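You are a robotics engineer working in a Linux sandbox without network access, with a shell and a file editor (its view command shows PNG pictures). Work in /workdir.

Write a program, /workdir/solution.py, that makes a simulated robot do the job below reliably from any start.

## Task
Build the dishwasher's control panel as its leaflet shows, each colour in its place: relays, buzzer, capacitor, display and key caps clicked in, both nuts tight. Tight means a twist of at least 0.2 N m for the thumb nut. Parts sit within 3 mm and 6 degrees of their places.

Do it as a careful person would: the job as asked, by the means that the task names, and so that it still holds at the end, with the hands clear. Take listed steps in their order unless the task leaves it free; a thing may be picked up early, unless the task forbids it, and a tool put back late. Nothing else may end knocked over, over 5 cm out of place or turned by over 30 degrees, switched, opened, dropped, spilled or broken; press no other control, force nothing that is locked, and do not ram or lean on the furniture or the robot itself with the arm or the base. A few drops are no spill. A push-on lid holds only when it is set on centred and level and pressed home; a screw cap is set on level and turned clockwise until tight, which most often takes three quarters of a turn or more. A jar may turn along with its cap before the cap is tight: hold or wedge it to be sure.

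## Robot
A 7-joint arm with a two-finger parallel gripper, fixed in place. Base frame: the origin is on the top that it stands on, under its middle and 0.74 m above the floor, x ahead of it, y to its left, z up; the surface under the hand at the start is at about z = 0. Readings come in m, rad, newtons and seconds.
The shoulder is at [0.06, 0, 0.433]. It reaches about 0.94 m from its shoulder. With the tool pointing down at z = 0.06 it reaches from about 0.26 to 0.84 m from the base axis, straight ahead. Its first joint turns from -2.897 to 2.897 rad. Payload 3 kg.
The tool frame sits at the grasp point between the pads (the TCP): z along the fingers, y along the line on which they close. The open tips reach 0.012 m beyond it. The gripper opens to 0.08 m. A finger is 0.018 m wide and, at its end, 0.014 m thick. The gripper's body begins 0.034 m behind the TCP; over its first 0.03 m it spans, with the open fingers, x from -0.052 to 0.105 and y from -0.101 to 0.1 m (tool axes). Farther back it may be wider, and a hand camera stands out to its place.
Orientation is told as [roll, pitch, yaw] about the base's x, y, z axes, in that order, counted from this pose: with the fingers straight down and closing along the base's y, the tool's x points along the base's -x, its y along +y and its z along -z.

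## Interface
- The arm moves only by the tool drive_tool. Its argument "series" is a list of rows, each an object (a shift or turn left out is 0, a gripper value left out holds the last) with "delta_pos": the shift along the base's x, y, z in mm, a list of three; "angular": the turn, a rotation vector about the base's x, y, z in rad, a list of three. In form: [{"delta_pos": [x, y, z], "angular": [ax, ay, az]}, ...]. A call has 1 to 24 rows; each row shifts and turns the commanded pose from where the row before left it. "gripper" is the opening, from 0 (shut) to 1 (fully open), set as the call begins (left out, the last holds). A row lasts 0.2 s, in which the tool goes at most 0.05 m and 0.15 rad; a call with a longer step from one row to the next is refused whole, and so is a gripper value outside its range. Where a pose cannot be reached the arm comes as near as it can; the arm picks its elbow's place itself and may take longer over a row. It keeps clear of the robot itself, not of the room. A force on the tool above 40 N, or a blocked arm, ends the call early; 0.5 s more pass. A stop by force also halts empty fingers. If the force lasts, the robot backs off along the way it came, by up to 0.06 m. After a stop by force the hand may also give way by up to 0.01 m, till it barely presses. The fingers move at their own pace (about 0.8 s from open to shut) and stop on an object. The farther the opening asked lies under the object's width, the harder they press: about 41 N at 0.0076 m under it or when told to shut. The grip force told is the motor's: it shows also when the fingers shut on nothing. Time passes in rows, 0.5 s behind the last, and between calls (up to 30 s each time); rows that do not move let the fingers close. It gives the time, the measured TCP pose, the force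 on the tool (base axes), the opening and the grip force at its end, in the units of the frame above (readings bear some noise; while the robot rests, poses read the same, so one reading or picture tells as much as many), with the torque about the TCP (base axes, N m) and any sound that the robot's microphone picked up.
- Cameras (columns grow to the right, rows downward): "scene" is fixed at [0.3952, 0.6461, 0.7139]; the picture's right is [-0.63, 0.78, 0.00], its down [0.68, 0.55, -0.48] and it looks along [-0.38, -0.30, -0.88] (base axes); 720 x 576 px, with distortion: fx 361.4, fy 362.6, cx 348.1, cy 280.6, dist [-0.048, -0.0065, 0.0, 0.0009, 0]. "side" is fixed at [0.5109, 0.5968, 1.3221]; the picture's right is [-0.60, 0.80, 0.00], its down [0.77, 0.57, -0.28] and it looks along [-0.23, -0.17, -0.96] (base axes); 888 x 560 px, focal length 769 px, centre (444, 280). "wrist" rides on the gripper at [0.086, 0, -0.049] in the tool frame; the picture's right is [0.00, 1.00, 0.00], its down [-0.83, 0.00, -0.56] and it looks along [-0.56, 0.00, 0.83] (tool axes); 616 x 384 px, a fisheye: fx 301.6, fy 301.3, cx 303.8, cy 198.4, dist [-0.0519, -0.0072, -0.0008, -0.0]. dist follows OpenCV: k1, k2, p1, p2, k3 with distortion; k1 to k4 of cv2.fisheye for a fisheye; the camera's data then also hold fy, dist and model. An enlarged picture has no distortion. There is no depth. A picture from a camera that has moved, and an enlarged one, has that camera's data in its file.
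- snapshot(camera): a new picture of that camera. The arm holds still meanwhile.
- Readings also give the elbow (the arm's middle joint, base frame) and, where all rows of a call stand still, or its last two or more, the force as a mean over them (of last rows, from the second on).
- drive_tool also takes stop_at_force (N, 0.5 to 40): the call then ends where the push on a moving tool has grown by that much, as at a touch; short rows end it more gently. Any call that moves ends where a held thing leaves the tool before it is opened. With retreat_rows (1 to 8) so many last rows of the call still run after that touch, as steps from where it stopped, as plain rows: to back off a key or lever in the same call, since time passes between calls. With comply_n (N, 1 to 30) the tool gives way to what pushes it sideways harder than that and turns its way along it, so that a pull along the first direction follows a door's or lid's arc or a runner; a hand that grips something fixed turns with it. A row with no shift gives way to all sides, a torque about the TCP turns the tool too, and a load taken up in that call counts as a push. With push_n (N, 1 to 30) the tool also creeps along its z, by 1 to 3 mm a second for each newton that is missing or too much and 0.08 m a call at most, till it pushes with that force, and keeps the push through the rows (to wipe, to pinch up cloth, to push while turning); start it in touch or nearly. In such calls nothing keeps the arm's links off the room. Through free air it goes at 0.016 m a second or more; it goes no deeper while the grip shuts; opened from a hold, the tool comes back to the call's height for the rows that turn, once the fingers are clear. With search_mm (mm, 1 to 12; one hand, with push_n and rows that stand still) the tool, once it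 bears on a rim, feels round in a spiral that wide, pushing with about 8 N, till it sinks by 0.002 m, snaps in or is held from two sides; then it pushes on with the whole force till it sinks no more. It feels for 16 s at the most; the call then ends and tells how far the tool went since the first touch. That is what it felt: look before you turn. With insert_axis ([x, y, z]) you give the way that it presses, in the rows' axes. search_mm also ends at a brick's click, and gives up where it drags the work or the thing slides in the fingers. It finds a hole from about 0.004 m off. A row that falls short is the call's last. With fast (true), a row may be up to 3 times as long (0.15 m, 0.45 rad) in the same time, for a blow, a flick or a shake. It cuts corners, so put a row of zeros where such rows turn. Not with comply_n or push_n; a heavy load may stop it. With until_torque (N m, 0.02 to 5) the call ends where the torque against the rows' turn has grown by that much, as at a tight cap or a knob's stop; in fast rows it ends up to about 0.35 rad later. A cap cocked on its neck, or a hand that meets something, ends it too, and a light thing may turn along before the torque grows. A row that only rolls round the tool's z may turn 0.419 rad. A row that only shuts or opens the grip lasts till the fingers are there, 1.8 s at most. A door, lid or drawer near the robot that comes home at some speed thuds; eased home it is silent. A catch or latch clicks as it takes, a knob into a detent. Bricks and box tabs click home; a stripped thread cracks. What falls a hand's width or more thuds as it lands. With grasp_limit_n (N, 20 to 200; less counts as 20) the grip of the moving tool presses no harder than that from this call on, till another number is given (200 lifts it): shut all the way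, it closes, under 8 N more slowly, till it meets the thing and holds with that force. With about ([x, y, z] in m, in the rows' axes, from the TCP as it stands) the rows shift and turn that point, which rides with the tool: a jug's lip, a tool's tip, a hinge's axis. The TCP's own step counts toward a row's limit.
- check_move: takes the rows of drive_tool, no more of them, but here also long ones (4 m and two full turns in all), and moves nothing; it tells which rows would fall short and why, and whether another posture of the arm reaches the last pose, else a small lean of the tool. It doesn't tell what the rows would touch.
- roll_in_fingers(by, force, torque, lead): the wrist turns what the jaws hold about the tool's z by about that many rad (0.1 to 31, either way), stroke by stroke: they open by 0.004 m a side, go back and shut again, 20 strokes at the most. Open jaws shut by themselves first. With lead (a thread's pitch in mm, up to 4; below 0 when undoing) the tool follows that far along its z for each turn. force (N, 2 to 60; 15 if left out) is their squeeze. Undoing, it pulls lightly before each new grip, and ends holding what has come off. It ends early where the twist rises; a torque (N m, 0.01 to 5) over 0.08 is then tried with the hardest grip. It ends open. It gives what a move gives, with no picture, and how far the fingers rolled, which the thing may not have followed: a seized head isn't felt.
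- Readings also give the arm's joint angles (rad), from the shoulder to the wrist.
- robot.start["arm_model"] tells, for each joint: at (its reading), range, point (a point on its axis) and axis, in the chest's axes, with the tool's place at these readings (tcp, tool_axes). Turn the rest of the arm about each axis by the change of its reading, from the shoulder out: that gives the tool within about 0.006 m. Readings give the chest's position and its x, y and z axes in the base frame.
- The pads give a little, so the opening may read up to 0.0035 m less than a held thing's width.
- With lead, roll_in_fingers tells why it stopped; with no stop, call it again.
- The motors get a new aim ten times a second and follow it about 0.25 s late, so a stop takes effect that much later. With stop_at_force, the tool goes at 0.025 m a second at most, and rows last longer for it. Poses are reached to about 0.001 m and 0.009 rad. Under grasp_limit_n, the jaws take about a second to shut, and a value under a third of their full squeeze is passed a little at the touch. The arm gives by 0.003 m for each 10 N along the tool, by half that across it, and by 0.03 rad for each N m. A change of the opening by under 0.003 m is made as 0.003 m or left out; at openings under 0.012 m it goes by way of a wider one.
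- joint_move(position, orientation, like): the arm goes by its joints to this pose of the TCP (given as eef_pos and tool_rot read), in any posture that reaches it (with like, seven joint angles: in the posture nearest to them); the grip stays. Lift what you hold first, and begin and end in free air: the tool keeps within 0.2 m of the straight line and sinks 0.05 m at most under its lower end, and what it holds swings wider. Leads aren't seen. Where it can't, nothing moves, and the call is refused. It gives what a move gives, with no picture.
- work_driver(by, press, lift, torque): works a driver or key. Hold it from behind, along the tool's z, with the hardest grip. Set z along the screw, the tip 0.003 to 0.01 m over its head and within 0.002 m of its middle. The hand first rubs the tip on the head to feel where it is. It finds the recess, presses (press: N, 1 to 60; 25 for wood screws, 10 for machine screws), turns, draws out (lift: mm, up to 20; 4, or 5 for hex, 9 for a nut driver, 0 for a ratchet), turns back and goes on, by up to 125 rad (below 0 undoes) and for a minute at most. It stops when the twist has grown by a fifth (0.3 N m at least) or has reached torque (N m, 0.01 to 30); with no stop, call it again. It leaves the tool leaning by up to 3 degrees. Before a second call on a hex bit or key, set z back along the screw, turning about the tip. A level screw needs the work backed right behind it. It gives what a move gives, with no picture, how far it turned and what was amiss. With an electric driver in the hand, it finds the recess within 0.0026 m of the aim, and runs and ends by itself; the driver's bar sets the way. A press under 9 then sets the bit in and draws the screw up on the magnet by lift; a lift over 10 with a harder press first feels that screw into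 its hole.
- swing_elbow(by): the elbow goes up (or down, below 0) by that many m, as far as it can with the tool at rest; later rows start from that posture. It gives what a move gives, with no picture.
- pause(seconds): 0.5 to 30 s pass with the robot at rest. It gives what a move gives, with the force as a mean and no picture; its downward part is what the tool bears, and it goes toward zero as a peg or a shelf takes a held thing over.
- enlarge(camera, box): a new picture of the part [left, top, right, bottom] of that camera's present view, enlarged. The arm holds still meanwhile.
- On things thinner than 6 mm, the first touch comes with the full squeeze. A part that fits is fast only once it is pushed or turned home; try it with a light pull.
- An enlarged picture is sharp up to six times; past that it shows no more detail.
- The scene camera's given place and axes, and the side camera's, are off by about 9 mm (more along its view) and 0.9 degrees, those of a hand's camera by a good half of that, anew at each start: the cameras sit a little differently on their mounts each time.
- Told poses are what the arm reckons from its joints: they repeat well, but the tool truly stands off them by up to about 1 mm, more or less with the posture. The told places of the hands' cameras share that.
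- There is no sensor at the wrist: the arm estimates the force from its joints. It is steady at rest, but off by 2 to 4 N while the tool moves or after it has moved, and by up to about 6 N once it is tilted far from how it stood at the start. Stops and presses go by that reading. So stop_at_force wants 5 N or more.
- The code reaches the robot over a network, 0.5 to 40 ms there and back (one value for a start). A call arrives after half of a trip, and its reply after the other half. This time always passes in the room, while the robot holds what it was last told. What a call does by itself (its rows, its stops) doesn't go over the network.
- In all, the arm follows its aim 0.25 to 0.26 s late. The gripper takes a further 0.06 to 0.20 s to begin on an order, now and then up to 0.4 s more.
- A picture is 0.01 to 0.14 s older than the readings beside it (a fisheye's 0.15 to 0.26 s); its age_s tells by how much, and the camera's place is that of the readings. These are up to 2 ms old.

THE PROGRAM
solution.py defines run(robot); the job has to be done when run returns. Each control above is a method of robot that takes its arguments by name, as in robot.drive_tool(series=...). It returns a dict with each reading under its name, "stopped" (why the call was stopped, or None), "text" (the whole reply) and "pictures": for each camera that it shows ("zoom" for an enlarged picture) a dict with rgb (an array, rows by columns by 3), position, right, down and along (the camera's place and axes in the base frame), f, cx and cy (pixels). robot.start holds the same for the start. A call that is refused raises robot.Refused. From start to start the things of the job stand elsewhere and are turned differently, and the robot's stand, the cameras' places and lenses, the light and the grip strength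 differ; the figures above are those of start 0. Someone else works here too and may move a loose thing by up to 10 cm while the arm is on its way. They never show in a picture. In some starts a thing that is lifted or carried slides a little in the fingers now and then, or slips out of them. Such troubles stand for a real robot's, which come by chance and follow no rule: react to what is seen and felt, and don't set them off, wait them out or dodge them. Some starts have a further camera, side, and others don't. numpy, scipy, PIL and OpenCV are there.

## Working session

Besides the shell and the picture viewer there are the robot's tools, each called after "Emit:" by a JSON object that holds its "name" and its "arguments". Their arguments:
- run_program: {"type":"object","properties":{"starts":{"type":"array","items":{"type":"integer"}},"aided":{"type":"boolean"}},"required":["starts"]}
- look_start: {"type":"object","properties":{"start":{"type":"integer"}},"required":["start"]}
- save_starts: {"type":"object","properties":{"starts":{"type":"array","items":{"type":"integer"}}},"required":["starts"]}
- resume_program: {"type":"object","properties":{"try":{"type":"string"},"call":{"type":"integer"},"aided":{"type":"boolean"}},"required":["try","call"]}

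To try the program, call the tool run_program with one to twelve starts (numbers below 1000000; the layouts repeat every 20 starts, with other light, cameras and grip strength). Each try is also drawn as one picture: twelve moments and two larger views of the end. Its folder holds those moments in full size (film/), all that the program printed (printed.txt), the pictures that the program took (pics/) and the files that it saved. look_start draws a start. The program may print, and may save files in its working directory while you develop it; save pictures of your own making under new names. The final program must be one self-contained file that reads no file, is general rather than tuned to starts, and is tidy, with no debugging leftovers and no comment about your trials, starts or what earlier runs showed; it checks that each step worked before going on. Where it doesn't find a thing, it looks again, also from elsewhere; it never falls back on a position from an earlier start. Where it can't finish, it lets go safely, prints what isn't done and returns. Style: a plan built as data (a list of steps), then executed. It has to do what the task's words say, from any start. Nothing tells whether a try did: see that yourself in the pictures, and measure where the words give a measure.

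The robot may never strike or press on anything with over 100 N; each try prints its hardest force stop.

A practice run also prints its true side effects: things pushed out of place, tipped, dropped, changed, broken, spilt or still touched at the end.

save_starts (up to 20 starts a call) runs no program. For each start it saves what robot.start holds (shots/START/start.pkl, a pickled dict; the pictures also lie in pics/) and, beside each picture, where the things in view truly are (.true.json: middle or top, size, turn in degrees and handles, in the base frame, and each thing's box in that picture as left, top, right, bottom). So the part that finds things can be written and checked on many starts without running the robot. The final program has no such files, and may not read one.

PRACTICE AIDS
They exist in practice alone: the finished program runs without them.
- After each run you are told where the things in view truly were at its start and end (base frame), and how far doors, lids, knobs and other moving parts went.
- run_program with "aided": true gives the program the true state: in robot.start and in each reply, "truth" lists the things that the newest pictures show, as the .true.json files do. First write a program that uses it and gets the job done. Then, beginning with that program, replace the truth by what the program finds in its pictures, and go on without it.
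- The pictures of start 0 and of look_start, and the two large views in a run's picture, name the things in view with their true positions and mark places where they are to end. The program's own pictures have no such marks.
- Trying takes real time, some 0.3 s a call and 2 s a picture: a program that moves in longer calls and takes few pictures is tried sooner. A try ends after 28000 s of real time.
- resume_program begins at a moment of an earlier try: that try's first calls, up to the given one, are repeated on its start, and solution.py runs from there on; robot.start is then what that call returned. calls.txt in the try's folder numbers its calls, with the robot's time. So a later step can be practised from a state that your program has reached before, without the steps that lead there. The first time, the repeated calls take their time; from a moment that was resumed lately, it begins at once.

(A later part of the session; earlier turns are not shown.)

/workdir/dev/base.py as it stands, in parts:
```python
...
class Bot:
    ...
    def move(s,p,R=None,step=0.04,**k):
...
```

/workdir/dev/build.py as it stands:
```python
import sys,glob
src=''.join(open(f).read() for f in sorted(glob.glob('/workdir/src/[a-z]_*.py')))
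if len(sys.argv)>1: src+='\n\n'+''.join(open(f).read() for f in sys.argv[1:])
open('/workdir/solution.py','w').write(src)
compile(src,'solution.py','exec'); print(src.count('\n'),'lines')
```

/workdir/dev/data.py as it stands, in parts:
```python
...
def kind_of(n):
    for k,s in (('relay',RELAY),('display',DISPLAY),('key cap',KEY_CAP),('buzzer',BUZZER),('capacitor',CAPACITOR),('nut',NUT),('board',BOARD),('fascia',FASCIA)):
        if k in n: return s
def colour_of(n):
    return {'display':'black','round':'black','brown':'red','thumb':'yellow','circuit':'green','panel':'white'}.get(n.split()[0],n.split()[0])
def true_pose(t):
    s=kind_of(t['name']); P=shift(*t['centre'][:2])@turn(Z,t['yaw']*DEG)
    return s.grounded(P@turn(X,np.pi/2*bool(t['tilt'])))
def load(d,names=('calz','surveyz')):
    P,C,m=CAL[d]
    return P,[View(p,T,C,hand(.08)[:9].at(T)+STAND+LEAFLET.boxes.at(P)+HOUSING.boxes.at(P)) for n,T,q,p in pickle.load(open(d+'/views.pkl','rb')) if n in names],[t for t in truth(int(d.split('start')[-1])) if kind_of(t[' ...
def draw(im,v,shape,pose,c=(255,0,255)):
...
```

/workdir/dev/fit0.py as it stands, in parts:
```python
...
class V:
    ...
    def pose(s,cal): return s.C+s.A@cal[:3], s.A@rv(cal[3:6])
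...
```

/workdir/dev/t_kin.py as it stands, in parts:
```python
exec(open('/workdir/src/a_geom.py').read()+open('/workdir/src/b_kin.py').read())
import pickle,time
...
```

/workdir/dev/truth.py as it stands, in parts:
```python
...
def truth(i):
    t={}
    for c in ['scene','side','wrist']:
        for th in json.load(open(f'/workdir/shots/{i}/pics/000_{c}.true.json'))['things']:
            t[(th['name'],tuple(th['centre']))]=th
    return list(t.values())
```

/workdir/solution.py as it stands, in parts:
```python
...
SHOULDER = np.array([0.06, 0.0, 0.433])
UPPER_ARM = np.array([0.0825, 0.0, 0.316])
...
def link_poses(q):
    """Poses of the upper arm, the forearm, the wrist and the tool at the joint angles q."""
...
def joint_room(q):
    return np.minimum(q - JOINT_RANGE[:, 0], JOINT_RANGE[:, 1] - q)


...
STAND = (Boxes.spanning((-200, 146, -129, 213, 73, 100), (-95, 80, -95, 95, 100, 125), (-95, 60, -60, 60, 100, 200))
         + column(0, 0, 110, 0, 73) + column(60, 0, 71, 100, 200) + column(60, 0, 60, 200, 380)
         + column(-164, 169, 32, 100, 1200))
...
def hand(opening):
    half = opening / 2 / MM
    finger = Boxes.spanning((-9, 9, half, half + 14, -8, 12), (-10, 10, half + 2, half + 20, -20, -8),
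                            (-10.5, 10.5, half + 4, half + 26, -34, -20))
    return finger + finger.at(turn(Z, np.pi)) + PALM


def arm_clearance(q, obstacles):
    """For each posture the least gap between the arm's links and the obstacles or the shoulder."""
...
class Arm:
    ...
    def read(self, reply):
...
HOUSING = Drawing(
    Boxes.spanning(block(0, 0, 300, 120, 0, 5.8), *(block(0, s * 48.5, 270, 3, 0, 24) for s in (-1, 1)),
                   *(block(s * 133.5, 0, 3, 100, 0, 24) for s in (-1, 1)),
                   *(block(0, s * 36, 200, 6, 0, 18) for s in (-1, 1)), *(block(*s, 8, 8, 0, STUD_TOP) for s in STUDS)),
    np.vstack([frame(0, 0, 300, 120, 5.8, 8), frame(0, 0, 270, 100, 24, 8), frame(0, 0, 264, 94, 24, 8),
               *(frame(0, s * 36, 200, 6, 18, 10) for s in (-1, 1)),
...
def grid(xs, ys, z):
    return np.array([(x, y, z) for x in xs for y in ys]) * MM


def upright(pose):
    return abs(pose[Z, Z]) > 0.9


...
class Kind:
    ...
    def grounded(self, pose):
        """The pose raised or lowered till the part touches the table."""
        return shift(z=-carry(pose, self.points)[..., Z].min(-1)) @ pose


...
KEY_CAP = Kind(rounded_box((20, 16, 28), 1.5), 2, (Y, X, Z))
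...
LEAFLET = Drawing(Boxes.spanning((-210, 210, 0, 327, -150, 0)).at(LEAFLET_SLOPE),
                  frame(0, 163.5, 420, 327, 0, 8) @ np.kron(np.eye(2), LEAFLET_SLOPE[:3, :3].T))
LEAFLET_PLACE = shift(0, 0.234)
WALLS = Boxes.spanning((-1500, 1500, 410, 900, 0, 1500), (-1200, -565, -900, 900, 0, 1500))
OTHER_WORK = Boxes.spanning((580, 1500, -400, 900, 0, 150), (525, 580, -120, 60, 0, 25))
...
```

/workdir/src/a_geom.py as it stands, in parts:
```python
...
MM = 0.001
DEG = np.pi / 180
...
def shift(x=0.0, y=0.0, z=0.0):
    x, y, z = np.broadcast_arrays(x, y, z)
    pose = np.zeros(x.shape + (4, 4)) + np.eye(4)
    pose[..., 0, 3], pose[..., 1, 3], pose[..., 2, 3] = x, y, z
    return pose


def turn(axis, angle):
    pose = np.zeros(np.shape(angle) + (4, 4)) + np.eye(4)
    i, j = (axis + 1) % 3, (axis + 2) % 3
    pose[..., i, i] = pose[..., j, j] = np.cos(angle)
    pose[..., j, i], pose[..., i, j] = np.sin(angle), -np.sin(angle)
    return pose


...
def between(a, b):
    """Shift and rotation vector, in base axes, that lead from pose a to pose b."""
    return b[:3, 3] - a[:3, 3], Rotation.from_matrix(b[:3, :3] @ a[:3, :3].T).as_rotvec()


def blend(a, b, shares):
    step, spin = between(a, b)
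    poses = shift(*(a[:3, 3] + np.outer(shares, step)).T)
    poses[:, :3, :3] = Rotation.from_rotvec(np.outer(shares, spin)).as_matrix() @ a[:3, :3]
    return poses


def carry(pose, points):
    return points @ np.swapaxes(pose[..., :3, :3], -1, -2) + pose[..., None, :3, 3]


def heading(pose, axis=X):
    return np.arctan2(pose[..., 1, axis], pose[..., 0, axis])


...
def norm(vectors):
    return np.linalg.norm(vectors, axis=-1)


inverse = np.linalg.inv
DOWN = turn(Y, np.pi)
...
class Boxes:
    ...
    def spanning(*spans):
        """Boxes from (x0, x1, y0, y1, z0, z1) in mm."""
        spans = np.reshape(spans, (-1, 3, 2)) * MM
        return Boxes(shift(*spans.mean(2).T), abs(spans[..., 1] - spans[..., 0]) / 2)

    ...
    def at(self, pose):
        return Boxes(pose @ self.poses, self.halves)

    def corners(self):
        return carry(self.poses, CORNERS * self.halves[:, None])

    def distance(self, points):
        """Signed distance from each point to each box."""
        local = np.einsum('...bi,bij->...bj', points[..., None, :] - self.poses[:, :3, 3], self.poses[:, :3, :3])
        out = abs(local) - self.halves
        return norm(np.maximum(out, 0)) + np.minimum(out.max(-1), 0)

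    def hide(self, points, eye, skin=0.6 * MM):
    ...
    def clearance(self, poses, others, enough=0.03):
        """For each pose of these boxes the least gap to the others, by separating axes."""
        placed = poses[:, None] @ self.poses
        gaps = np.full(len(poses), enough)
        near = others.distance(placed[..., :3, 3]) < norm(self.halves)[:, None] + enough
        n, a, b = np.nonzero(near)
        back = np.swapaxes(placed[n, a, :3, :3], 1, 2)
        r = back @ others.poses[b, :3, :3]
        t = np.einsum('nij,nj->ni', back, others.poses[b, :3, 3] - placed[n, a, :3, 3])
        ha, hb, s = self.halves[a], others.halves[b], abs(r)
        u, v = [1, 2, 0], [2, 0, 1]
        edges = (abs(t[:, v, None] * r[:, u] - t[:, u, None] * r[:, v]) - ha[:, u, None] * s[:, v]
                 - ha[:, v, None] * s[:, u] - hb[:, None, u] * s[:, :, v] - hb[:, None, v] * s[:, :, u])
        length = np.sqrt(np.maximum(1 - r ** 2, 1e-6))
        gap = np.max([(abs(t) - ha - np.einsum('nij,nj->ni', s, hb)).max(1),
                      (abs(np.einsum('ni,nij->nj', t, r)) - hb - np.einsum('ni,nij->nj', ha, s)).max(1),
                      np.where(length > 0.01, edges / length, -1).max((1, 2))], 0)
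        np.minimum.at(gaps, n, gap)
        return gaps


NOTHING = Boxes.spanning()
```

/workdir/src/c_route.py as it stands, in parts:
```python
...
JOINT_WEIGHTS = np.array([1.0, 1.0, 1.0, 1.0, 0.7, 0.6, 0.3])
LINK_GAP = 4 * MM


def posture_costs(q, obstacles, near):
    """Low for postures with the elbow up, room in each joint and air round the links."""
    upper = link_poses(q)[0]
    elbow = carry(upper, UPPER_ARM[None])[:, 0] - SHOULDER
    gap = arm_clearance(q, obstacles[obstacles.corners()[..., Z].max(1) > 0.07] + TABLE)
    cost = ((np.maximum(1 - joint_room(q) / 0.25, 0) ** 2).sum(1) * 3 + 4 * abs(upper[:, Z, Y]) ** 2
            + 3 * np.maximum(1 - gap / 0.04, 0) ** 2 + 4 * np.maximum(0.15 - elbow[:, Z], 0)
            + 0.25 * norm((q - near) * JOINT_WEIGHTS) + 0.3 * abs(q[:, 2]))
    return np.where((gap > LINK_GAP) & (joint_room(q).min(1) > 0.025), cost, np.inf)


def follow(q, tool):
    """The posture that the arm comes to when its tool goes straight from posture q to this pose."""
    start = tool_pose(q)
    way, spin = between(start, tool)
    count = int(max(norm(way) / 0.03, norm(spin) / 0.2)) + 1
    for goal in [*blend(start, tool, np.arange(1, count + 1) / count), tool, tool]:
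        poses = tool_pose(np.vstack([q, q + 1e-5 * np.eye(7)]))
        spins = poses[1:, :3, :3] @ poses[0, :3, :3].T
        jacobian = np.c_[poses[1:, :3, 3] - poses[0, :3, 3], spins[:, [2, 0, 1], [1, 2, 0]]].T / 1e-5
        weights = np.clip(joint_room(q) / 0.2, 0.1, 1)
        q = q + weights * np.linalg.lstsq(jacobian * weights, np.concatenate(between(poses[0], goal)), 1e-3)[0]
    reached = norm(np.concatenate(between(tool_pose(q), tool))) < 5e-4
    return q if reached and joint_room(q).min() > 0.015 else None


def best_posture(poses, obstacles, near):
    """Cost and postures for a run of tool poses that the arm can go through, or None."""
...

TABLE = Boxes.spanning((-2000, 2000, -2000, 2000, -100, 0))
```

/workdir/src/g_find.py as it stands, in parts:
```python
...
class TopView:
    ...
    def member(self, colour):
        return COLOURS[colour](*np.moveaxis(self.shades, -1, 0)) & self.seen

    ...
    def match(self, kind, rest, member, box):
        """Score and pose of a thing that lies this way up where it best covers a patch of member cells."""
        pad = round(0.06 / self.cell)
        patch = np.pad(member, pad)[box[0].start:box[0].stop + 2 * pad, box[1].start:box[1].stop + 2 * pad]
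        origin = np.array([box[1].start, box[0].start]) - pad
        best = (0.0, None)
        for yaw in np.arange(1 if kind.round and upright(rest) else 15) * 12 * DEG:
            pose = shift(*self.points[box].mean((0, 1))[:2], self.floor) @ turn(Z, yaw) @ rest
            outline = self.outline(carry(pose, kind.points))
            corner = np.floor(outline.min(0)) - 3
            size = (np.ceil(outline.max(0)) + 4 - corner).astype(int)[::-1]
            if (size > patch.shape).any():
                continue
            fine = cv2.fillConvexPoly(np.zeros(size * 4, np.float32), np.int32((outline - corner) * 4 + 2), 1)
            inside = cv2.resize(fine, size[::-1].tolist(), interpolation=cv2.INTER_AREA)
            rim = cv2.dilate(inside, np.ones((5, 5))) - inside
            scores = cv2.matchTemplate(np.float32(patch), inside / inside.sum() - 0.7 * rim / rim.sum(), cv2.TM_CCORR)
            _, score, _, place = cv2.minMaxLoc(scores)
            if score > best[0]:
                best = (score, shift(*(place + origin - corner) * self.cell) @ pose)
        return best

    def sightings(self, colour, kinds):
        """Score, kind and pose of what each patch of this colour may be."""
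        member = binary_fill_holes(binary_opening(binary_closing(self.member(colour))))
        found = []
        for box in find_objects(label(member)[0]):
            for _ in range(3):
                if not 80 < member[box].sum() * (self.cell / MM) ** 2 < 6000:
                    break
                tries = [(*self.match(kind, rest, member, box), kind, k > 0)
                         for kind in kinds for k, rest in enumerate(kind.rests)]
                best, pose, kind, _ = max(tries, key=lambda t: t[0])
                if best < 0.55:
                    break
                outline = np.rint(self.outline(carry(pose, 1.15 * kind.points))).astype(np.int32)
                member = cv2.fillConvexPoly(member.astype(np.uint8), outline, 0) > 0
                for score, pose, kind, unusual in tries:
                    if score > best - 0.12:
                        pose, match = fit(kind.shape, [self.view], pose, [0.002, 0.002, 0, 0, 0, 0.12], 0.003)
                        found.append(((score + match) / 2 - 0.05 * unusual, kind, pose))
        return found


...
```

View /workdir/pics/m1.png

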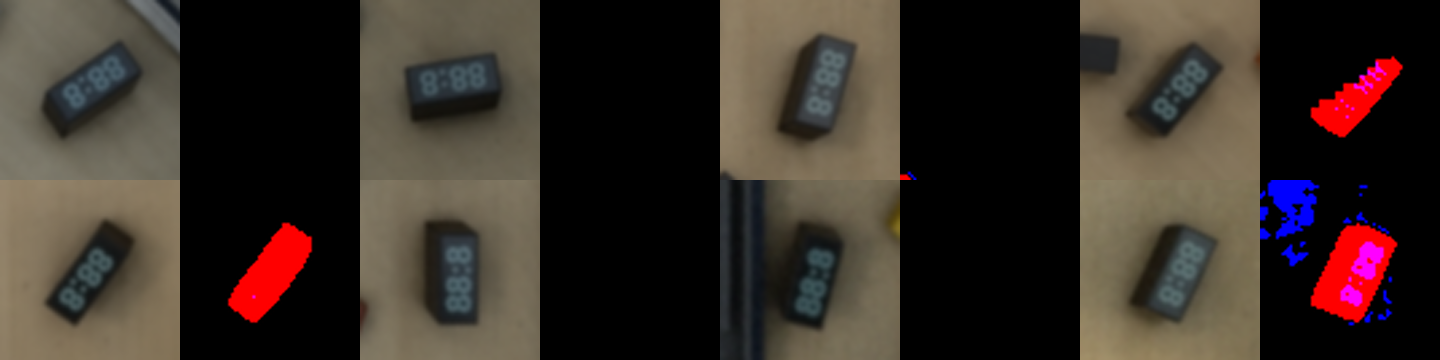

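```bash
cd /workdir && sed -i 's/LEAFLET.boxes.at(P)/LEAFLET.boxes.at(P@LEAFLET_PLACE)/' dev/data.py && python3 - <<'E'
s=open('src/g_find.py').read()
s=s.replace('''            _, score, _, place = cv2.minMaxLoc(scores)
''','''            _, score, _, place = cv2.minMaxLoc(scores)
            score *= 0.75 + 0.25 * min(1.1 * inside.sum() / member[box].sum(), 1)
''').replace("if best < 0.55:","if best < 0.5:")
open('src/g_find.py','w').write(s)

s=open('src/c_route.py').read()
a=s.index('def posture_costs('); b=s.index('def follow(')
s=s[:a]+'''def posture_costs(q, obstacles, near):
    """Low for postures with the elbow up, room in each joint and air round the links."""
    upper = link_poses(q)[0]
    elbow = carry(upper, UPPER_ARM[None])[:, 0] - SHOULDER
    gap = arm_clearance(q, obstacles[obstacles.corners()[..., Z].max(1) > 0.07] + TABLE)
    cost = ((np.maximum(1 - joint_room(q) / 0.25, 0) ** 2).sum(1) * 3 + 4 * abs(upper[:, Z, Y]) ** 2
            + 3 * np.maximum(1 - gap / 0.04, 0) ** 2 + 4 * np.maximum(0.15 - elbow[:, Z], 0)
            + 0.25 * norm((q - near) * JOINT_WEIGHTS) + 0.3 * abs(q[:, 2]))
    return np.where((gap > LINK_GAP) & (joint_room(q).min(1) > 0.025) & (q[:, 1] > -1.0), cost, np.inf)


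'''+s[b:]
s=s.replace('''

TABLE = Boxes.spanning((-2000, 2000, -2000, 2000, -100, 0))
''','').replace('LINK_GAP = 4 * MM\n','LINK_GAP = 4 * MM\nTABLE = Boxes.spanning((-2000, 2000, -2000, 2000, -100, 0))\n')
open('src/c_route.py','w').write(s)
E
cat > src/h_scene.py <<'E'


# ---------------------------------------------------------------- what lies where

@dataclass(eq=False)
class Part:
    name: str
    kind: Kind
    colour: str
    seat: np.ndarray
    pose: np.ndarray = None
    mounted: bool = False

    def boxes(self):
        return NOTHING if self.pose is None else self.kind.shape.boxes.at(self.pose)


class Scene:
    """The housing, the room and the parts, as far as they have been seen."""

    def __init__(self, parts):
        self.parts = parts
        self.panel = None
        self.leaflet = None
        self.table_shade = None

    def room(self):
        if self.panel is None:
            return STAND
        room = STAND + (HOUSING.boxes + WALLS + OTHER_WORK).at(self.panel)
        if self.leaflet is None:
            return room + LEAFLET.boxes.grown(0.035).at(self.panel @ LEAFLET_PLACE)
        return room + LEAFLET.boxes.grown(0.004).at(self.leaflet)

    def obstacles(self, *without):
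        return sum((part.boxes().grown(1.5 * MM * (not part.mounted)) for part in self.parts if part not in without),
                   self.room())

    def loose(self):
        return [part for part in self.parts if not part.mounted]

    def open_spots(self, part, count=6):
        """Places on the table with much room round them and within easy reach."""
        spots = carry(self.panel, grid(np.arange(-460, 461, 20), np.arange(-180, 301, 20), 10))
        room = self.obstacles(part).distance(spots).min(1)
        reach = norm(spots[:, :2] - SHOULDER[:2])
        away = norm(spots - part.pose[:3, 3])
        merit = np.minimum(room, 0.13) - 0.6 * np.maximum(abs(reach - 0.46) - 0.08, 0) - 0.08 * away
        merit[room < norm(part.kind.points).max() + 0.01] = -np.inf
        chosen = []
        while len(chosen) < count and np.isfinite(merit.max()):
            chosen.append(spots[np.argmax(merit)])
            merit[norm(spots - chosen[-1]) < 0.07] = -np.inf
        return np.reshape(chosen, (-1, 3))
E
cat > src/i_plan.py <<'E'


# ---------------------------------------------------------------- planning grips

LEAST_GAP = 1.2 * MM
JAW_PLAY = 5 * MM
TILTS = np.array([0, 10, -10, 20, -20, -28, 30, 40, 45, 50]) * DEG
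PAD = grid(np.arange(-8, 9, 2), np.arange(-7, 12, 2), 0)[:, [X, Z, Y]]
UP = np.array([0.0, 0.0, 1.0])


@dataclass
class Stance:
    """A tool pose at the work, the pose from which the tool goes straight there, and the posture at that."""
    cost: float
    tool: np.ndarray
    hover: np.ndarray
    q: np.ndarray


@dataclass
class Transfer:
    """A grip of some width, as the tool's pose in the part's axes, with where it is taken and let go."""
    grasp: np.ndarray
    width: float
    pick: Stance
    place: Stance

    @property
    def goal(self):
        return self.place.tool @ inverse(self.grasp)


def levelled(pose):
    """The pose with its axes renamed so that z is the one that points most upward."""
    up = np.argmax(abs(pose[Z, :3]))
    x, z = pose[:3, (up + 1) % 3], pose[:3, up] * np.sign(pose[Z, up])
    renamed = pose.copy()
    renamed[:3, :3] = np.array([x, np.cross(z, x), z]).T
    return renamed


def outward(point):
    return np.r_[point[:2] - SHOULDER[:2], 0] / norm(point[:2] - SHOULDER[:2])


def grasps(part, askew):
    """Tool poses at which the pads hold the part, with their widths and costs; askew allows a rough grip."""
    kind, grip = part.kind, part.kind.grip.at(part.pose)
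    base = levelled(grip.poses[0])
    standing = kind.round and upright(part.pose)
    points = carry(inverse(base), carry(part.pose, kind.points) if kind.small else grip.corners()[0])
    top = carry(inverse(base), grip.corners()[0])[:, Z].max()
    tools, widths, costs = [], [], []
    for yaw in np.arange(0, 360, 30 if standing else 22.5 if askew else 90):
        length, width, _ = np.ptp(carry(turn(Z, -yaw * DEG), points), axis=0)
        if width > 0.06:
            continue
        along = np.arange(-5, 6) * max(length / 14, 2.5 * MM)
        along, height, tilt = (v.ravel() for v in np.meshgrid(along, top + np.arange(-8, 13, 1.5) * MM, TILTS))
        tool = base @ turn(Z, yaw * DEG) @ shift(along, 0, height) @ turn(Y, tilt) @ DOWN
        pads = carry(inverse(grip.poses[0]) @ tool, PAD)
        touch = (abs(pads) < grip.halves[0]).all(-1)
        area = touch.sum(1)
        aside = norm((pads * touch[..., None]).sum(1)[:, :2]) / np.maximum(area, 1)
        good = (area >= (8 if kind.round else 18)) & (aside < (1 * MM if kind.round else 0.3 * length))
        tools.append(tool[good])
        widths.append(np.full(good.sum(), width))
        costs.append((1.2 * abs(tilt) + 1.5 * (1 - area / max(area.max(), 1)) + 3 * aside / length + abs(along) * 10
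                      + (0 if standing else 1.5 * bool(yaw % 90)))[good])
    return np.concatenate(tools), np.concatenate(widths), np.concatenate(costs)


def crowding(gaps):
    return np.where(gaps > LEAST_GAP, 1.5 * np.maximum(1 - gaps / 0.007, 0) ** 2, np.inf)


class Planner:
    """Finds grips and postures that suit both ends of a move."""

    def __init__(self, scene, arm):
        self.scene, self.arm = scene, arm
        self.barred = []
        self.postures = {}

    def stance(self, tool, body, obstacles, ways):
        """The first of the ways by which the body gets to this pose, as a stance, or None."""
        if any(norm(way) < 0.02 and norm(spin) < 0.2 for way, spin in (between(tool, bad) for bad in self.barred)):
            return None
        key = (*np.rint(tool[:3, 3] / 0.015), *np.rint(tool[:3, :2] * 20).ravel())
        for rank, way in enumerate(ways):
            hover = shift(*way) @ tool
            if (self.postures.get((rank, *key), True)
                    and body.clearance(blend(hover, tool, np.arange(6) / 6), obstacles, 0.003).min() > LEAST_GAP):
                found = self.postures[(rank, *key)] = best_posture([hover, tool], obstacles, self.arm.q)
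                if found:
                    return Stance(found[0] + 0.1 * rank, tool, hover, found[1][0])
        return None

    def best_stance(self, tools, costs, body, obstacles, ways, limit=np.inf):
        """The cheapest stance at one of the tool poses; ways gives the ways for a pose."""
        costs = costs + crowding(body.clearance(tools, obstacles, 0.007))
        best = None
        for k in np.argsort(costs)[:40]:
            if not costs[k] + 0.6 < limit:
                break
            found = self.stance(tools[k], body, obstacles, ways(tools[k]))
            if found and found.cost + costs[k] < limit:
                found.cost = limit = found.cost + costs[k]
                best = found
        return best

    @staticmethod
    def ways_in(tool):
        back, out = -tool[:3, Z], outward(tool[:3, 3])
        return [0.035 * UP, 0.035 * back, 0.025 * (UP + out), 0.018 * UP, 0.02 * back, 0.012 * UP + 0.025 * out]

    def transfer(self, part, goals, goal_costs, ways=None, askew=False, without=()):
        """The cheapest way to take the part to one of the goals in one grip, or None."""
        self.postures = {}
        obstacles = self.scene.obstacles(part, *without) + TABLE
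        around = obstacles if part.kind.small else obstacles + part.boxes()
        tools, widths, costs = grasps(part, askew)
        crowded = np.zeros(len(tools))
        for width in np.unique(widths):
            crowded[widths == width] = crowding(hand(width + JAW_PLAY).clearance(tools[widths == width], around, 0.007))
        best, limit, tried = None, np.inf, 0
        for k in np.argsort(costs + crowded):
            if not costs[k] + crowded[k] + 1.5 < limit or tried > (12 if best else 150):
                break
            body, grasp = hand(widths[k] + JAW_PLAY), inverse(part.pose) @ tools[k]
            places = goals @ grasp
            able = places[:, Z, Z] < -0.45
            able[able] = body.clearance(places[able], obstacles, 0.002) > LEAST_GAP
            if not able.any():
                continue
            known = len(self.postures)
            pick = self.stance(tools[k], body, around, self.ways_in(tools[k]))
            if pick:
                spent = costs[k] + crowded[k] + pick.cost
                place = self.best_stance(places[able], goal_costs[able], body, obstacles, ways or self.ways_in, limit - spent)
                if place:
                    best, limit = Transfer(grasp, widths[k], pick, place), spent + place.cost
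            tried += bool(best) or len(self.postures) > known
        return best

    def to_seat(self, part, lifts, rises, without=()):
        """A transfer that ends at the part's seat, or by one of the lifts short of it."""
        if part.pose[Z, Z] < 0.9:
            return None
        spins = turn(Z, np.arange(part.kind.spins) * 2 * np.pi / part.kind.spins)
        goals = np.concatenate([self.scene.panel @ part.seat @ shift(z=lift) @ spins for lift in lifts])
        costs = np.repeat(0.5 * np.arange(len(lifts)), len(spins))
        return self.transfer(part, goals, costs, lambda tool: np.outer(rises, UP), without=without)

    def to_table(self, part, lies, lie_costs, **options):
        """A transfer to an open spot, with the part turned as in one of the lies, at any heading."""
        goals, costs = [], []
        for rank, spot in enumerate(self.scene.open_spots(part)):
            for lie, cost in zip(lies, lie_costs):
                poses = turn(Z, np.arange(12) * np.pi / 6) @ shift(*-lie[:3, 3]) @ lie
                goals += list(part.kind.grounded(shift(*spot) @ poses))
                costs += [0.15 * rank + cost] * len(poses)
        return self.transfer(part, np.array(goals), np.array(costs), **options) if goals else None

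    def to_stand(self, part, without=()):
        """A transfer that stands the part up, or gives it a quarter turn if it lies on its head."""
        level = levelled(part.pose)
        lies, costs = [], []
        for axis, sign, short in itertools.product((X, Y), (1, -1), (2, 7, 13)):
            rolled = lambda angle: level @ turn(axis, sign * angle * DEG) @ inverse(level) @ part.pose
            top = rolled(90)[Z, Z]
            if top > 0.9 or top < -0.9 and part.kind.mark is None or upright(part.pose):
                lies.append(rolled(90 - short))
                costs.append(0.08 * short)
        return self.to_table(part, lies, costs, without=without)

    def aside(self, part, without=()):
        """A transfer that only moves the part to where there is room."""
        return self.to_table(part, [part.pose], [0.0], askew=part.kind.small, without=without)

    def rakes(self, part):
        """Ways to draw the part along the table with the fingertips behind it: stance, opening and stroke."""
        grip = part.kind.grip.at(part.pose)
        base = levelled(grip.poses[0])
        points = carry(part.pose, part.kind.points) if part.kind.small else grip.corners()[0]
        others = self.scene.obstacles(part) + TABLE
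        for yaw in np.arange(4) * np.pi / 2:
            face = base @ turn(Z, yaw)
            local = carry(inverse(face), points)
            if face[:3, X] @ outward(face[:3, 3]) < 0.3:
                continue
            opening = float(np.clip(np.ptp(local[:, Y]) - 0.04, 0, 0.03))
            body, tools, costs = hand(opening), [], []
            for flip, tilt, depth in itertools.product((0, np.pi), TILTS, (0.009, 0.006)):
                lean = turn(Z, flip) @ turn(Y, tilt) @ DOWN
                corners = carry(lean, grid((-9, 9), (12, 12 - 1.3 * depth / MM), 0)[:, [X, Z, Y]])
                tools.append(face @ shift(local[:, X].min() - corners[:, X].max() - 0.004, 0,
                                          local[:, Z].max() - corners[:, Z].min() - depth) @ lean)
                costs.append(abs(tilt) - 150 * depth + 1.5)
            self.postures = {}
            start = self.best_stance(np.array(tools), np.array(costs), body, others + part.boxes(), self.ways_in)
            for length, slant in itertools.product((0.04, 0.06, 0.08, 0.11), (0, 0.35, -0.35)) if start else ():
                stroke = (face @ turn(Z, slant))[:3, X] * length
                moves = shift(*np.outer(np.linspace(0.2, 1, 5), stroke).T)
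                if (part.boxes().clearance(moves, self.scene.room()).min() > 0
                        and body.clearance(moves @ start.tool, self.scene.room()).min() > LEAST_GAP
                        and follow(start.q, moves[-1] @ start.tool) is not None):
                    yield start, opening, stroke
E
python3 - <<'E'
s=open('/workdir/src/a_geom.py').read()
s=s.replace('''    def corners(self):''','''    def grown(self, margin):
        return Boxes(self.poses, self.halves + margin)

    def corners(self):''')
s=s.replace('''        placed = poses[:, None] @ self.poses
        gaps = np.full(len(poses), enough)
        near = others.distance(placed[..., :3, 3]) < norm(self.halves)[:, None] + enough
''','''        placed = poses[:, None] @ self.poses
        gaps = np.full(len(poses), enough)
        near = others.distance(placed[..., :3, 3]) < norm(self.halves)[:, None] + enough
''')
s=s.replace('''        local = np.einsum('...bi,bij->...bj', points[..., None, :] - self.poses[:, :3, 3], self.poses[:, :3, :3])
        out = abs(local) - self.halves
        return norm(np.maximum(out, 0)) + np.minimum(out.max(-1), 0)
''','''        x, y, z = (abs(points @ axis.T - (axis * self.poses[:, :3, 3]).sum(1)) - half
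                   for axis, half in zip(np.moveaxis(self.poses[:, :3, :3], 2, 0), self.halves.T))
        outside = np.sqrt(sum(np.maximum(v, 0) ** 2 for v in (x, y, z)))
        return outside + np.minimum(np.maximum(np.maximum(x, y), z), 0)
''')
open('/workdir/src/a_geom.py','w').write(s)
E
cat > dev/t8.py <<'E'
exec(open('/workdir/solution.py').read()+open('/workdir/dev/data.py').read())
import types
HH={0:(.242,.4,-90),2:(.242,.25,-90),4:(.242,.35,-90),5:(.242,.2,-90),6:(.242,.35,-90),9:(.242,.3,-90),10:(.242,-.3,-90),7:(.242,-.2,-90),12:(.242,-.2,-90),15:(.242,.09,-90),16:(.242,.4,-90),19:(.142,.35,-90),17:(.101,-.242,-135),14:(.243,-.1,-135)}
for k in (1,3,8,11,13,18): HH[k]=(.171,-.171,-135)
def S(x,y,z): return shift(x*MM,y*MM,z*MM)
ORDER=[('circuit board',S(0,0,18)),('black relay',S(-94,21,33.5)),('blue relay',S(-64,21,33.5)),('orange relay',S(-34,21,33.5)),('round buzzer',S(46,21,31)),('brown capacitor',S(83,21,33.5)),('display module',S(-72,-22,35)),('panel fascia',S(0,0,24)),('thumb nut',S(-118,-4,58.5)),('thumb nut',S(118,18,58.5))]+[(c+' key cap',S(-22+30*k,-22,46.5)) for k,c in enumerate('red white yellow purple green'.split())]
def tilt(T): return round(np.degrees(np.arctan2(T[Z,X],-T[Z,Z])))
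for i in map(int,sys.argv[1:]):
    T=truth(i); parts=[]
    for n,s in ORDER:
        t=[t for t in T if t['name']==n]; p=Part(n,kind_of(n),colour_of(n),s); parts.append(p)
        if t:
            T.remove(t[0]); p.pose=true_pose(t[0])
            if 'capac' in n: p.pose=p.kind.grounded(shift(*p.pose[:3,3])@turn(Z,np.pi/2)@shift(*-p.pose[:3,3])@p.pose)
    sc=Scene(parts); h=HH[i]; sc.panel=shift(*h[:2])@turn(Z,h[2]*DEG); sc.leaflet=sc.panel@LEAFLET_PLACE
    arm=types.SimpleNamespace(q=np.array([np.arctan2(h[1],h[0]-.06),0,0,2.3,0,.8,.0])); pl=Planner(sc,arm); out=[]; t0=time.time()
    for p in parts:
        lifts=(0,.004,.008,.012) if p.kind is KEY_CAP else (0,) if p.kind.small else (0,.003)
        rises=(.035,.022) if p.kind.small else (.055,)
        log=''; t1=time.time()
        for _ in range(4):
            if p.pose is None: log='?'; break
            m=pl.to_seat(p,lifts,rises)
            if m: log+=f'({tilt(m.pick.tool)},w{m.width*1000:.0f},h{(m.goal[Z,3]-p.seat[Z,3])*1000:.0f},{m.pick.cost:.1f},{m.place.cost:.1f})'; arm.q=m.place.q; break
            m=None if p.pose[Z,Z]>.9 else pl.to_stand(p)
            if m: log+=f'U{tilt(m.pick.tool)}'; g=levelled(m.goal); p.pose=p.kind.grounded(shift(*g[:3,3])@turn(Z,heading(m.goal))); continue
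            m=pl.aside(p) if p.kind.small else None
            if m and 'A' not in log: log+='A'; p.pose=m.goal; continue
            old=p.pose
            for st,op,stroke in pl.rakes(p):
                p.pose=shift(*stroke)@old
                if pl.to_seat(p,lifts,rises,[o for o in sc.loose() if o.kind.small]): log+=f'R{tilt(st.tool)}/{norm(stroke)*1000:.0f}'; break
            else: log+='FAIL'; break
        p.pose=sc.panel@p.seat; p.mounted=True; out.append(p.name[:3]+log+(f'[{time.time()-t1:.0f}s]' if time.time()-t1>6 else ''))
    print(i,' '.join(out),'%.0fs'%(time.time()-t0),flush=True)
E
python3 dev/build.py && export OMP_NUM_THREADS=1 OPENBLAS_NUM_THREADS=1 && (timeout 550 python3 dev/t8.py 0 4 & timeout 550 python3 dev/t8.py 1 17; wait)
```

```text
1137 lines
1 cir(0,w26,h0,0.5,0.6) bla(0,w20,h0,0.4,0.7) bluA(-10,w28,h0,0.6,1.2) ora(40,w28,h0,0.8,1.7) rou(0,w22,h0,0.4,0.9) broU-28(0,w14,h0,0.5,0.9) dis(-10,w50,h0,0.2,1.3) pan(0,w15,h3,0.5,1.2) thu(0,w27,h0,0.5,0.3) thu(0,w27,h0,0.7,0.4) redU-20(0,w20,h12,0.4,2.3) whiU-20(0,w20,h12,0.5,2.5) yelU-20(0,w20,h12,0.4,2.3) purU-20(0,w16,h12,0.4,1.9) greU-20(0,w16,h8,0.6,2.1) 8s
0 cir(0,w28,h3,0.4,1.2) bla(0,w28,h0,0.4,1.0) blu(0,w28,h0,0.5,0.9) ora(0,w28,h0,0.8,0.2) rou(0,w22,h0,0.2,0.5) broU-28(0,w14,h0,0.3,1.1) dis(0,w22,h0,0.4,1.1) panR-10/40(0,w15,h0,0.7,0.2) thu(0,w27,h0,0.3,0.2) thu(0,w27,h0,0.3,0.2) redU-20(0,w16,h12,0.2,1.9) whiU-20(0,w16,h12,0.4,1.9) yelAU-20(0,w16,h12,0.3,1.9) purU-20(0,w16,h12,0.3,1.9) greAU-20(0,w16,h8,0.3,1.9) 8s
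4 cir(0,w28,h3,0.5,0.8) bla(0,w20,h0,0.2,0.6) blu(0,w28,h0,7.1,0.9) ora(0,w28,h0,0.3,0.8) rou(0,w22,h0,0.3,0.3) broAU-28(0,w14,h0,0.3,0.9) dis(0,w22,h0,1.1,1.1) panR-20/40(-20,w15,h0,0.7,0.1) thu(0,w27,h0,0.6,0.4) thu(0,w27,h0,0.5,0.4) redU40(0,w16,h12,0.3,1.9) whiU-20(0,w16,h12,0.3,1.8) yelU-20(0,w16,h12,0.3,2.1) purU-20(0,w16,h12,0.3,2.1) greU-20(0,w16,h8,0.4,2.2) 9s
17 cir(0,w28,h0,0.8,0.9) bla(0,w20,h0,0.3,0.7) bluA(20,w28,h0,1.0,1.0) ora(0,w28,h0,0.4,0.8) rou(0,w22,h0,0.3,0.6) broU50(0,w14,h0,0.5,0.8) dis(-10,w50,h0,0.7,1.2) pan(0,w15,h0,0.5,0.4) thu(0,w27,h0,0.4,0.4) thu(0,w27,h0,0.7,0.6) redAU-20(0,w16,h12,0.2,2.6) whiU-20(0,w16,h12,0.5,2.1) yelAU-20(0,w16,h12,0.5,1.8) purAU-20(0,w16,h12,0.4,2.1) greU-20(0,w16,h8,0.5,1.9) 11s
```

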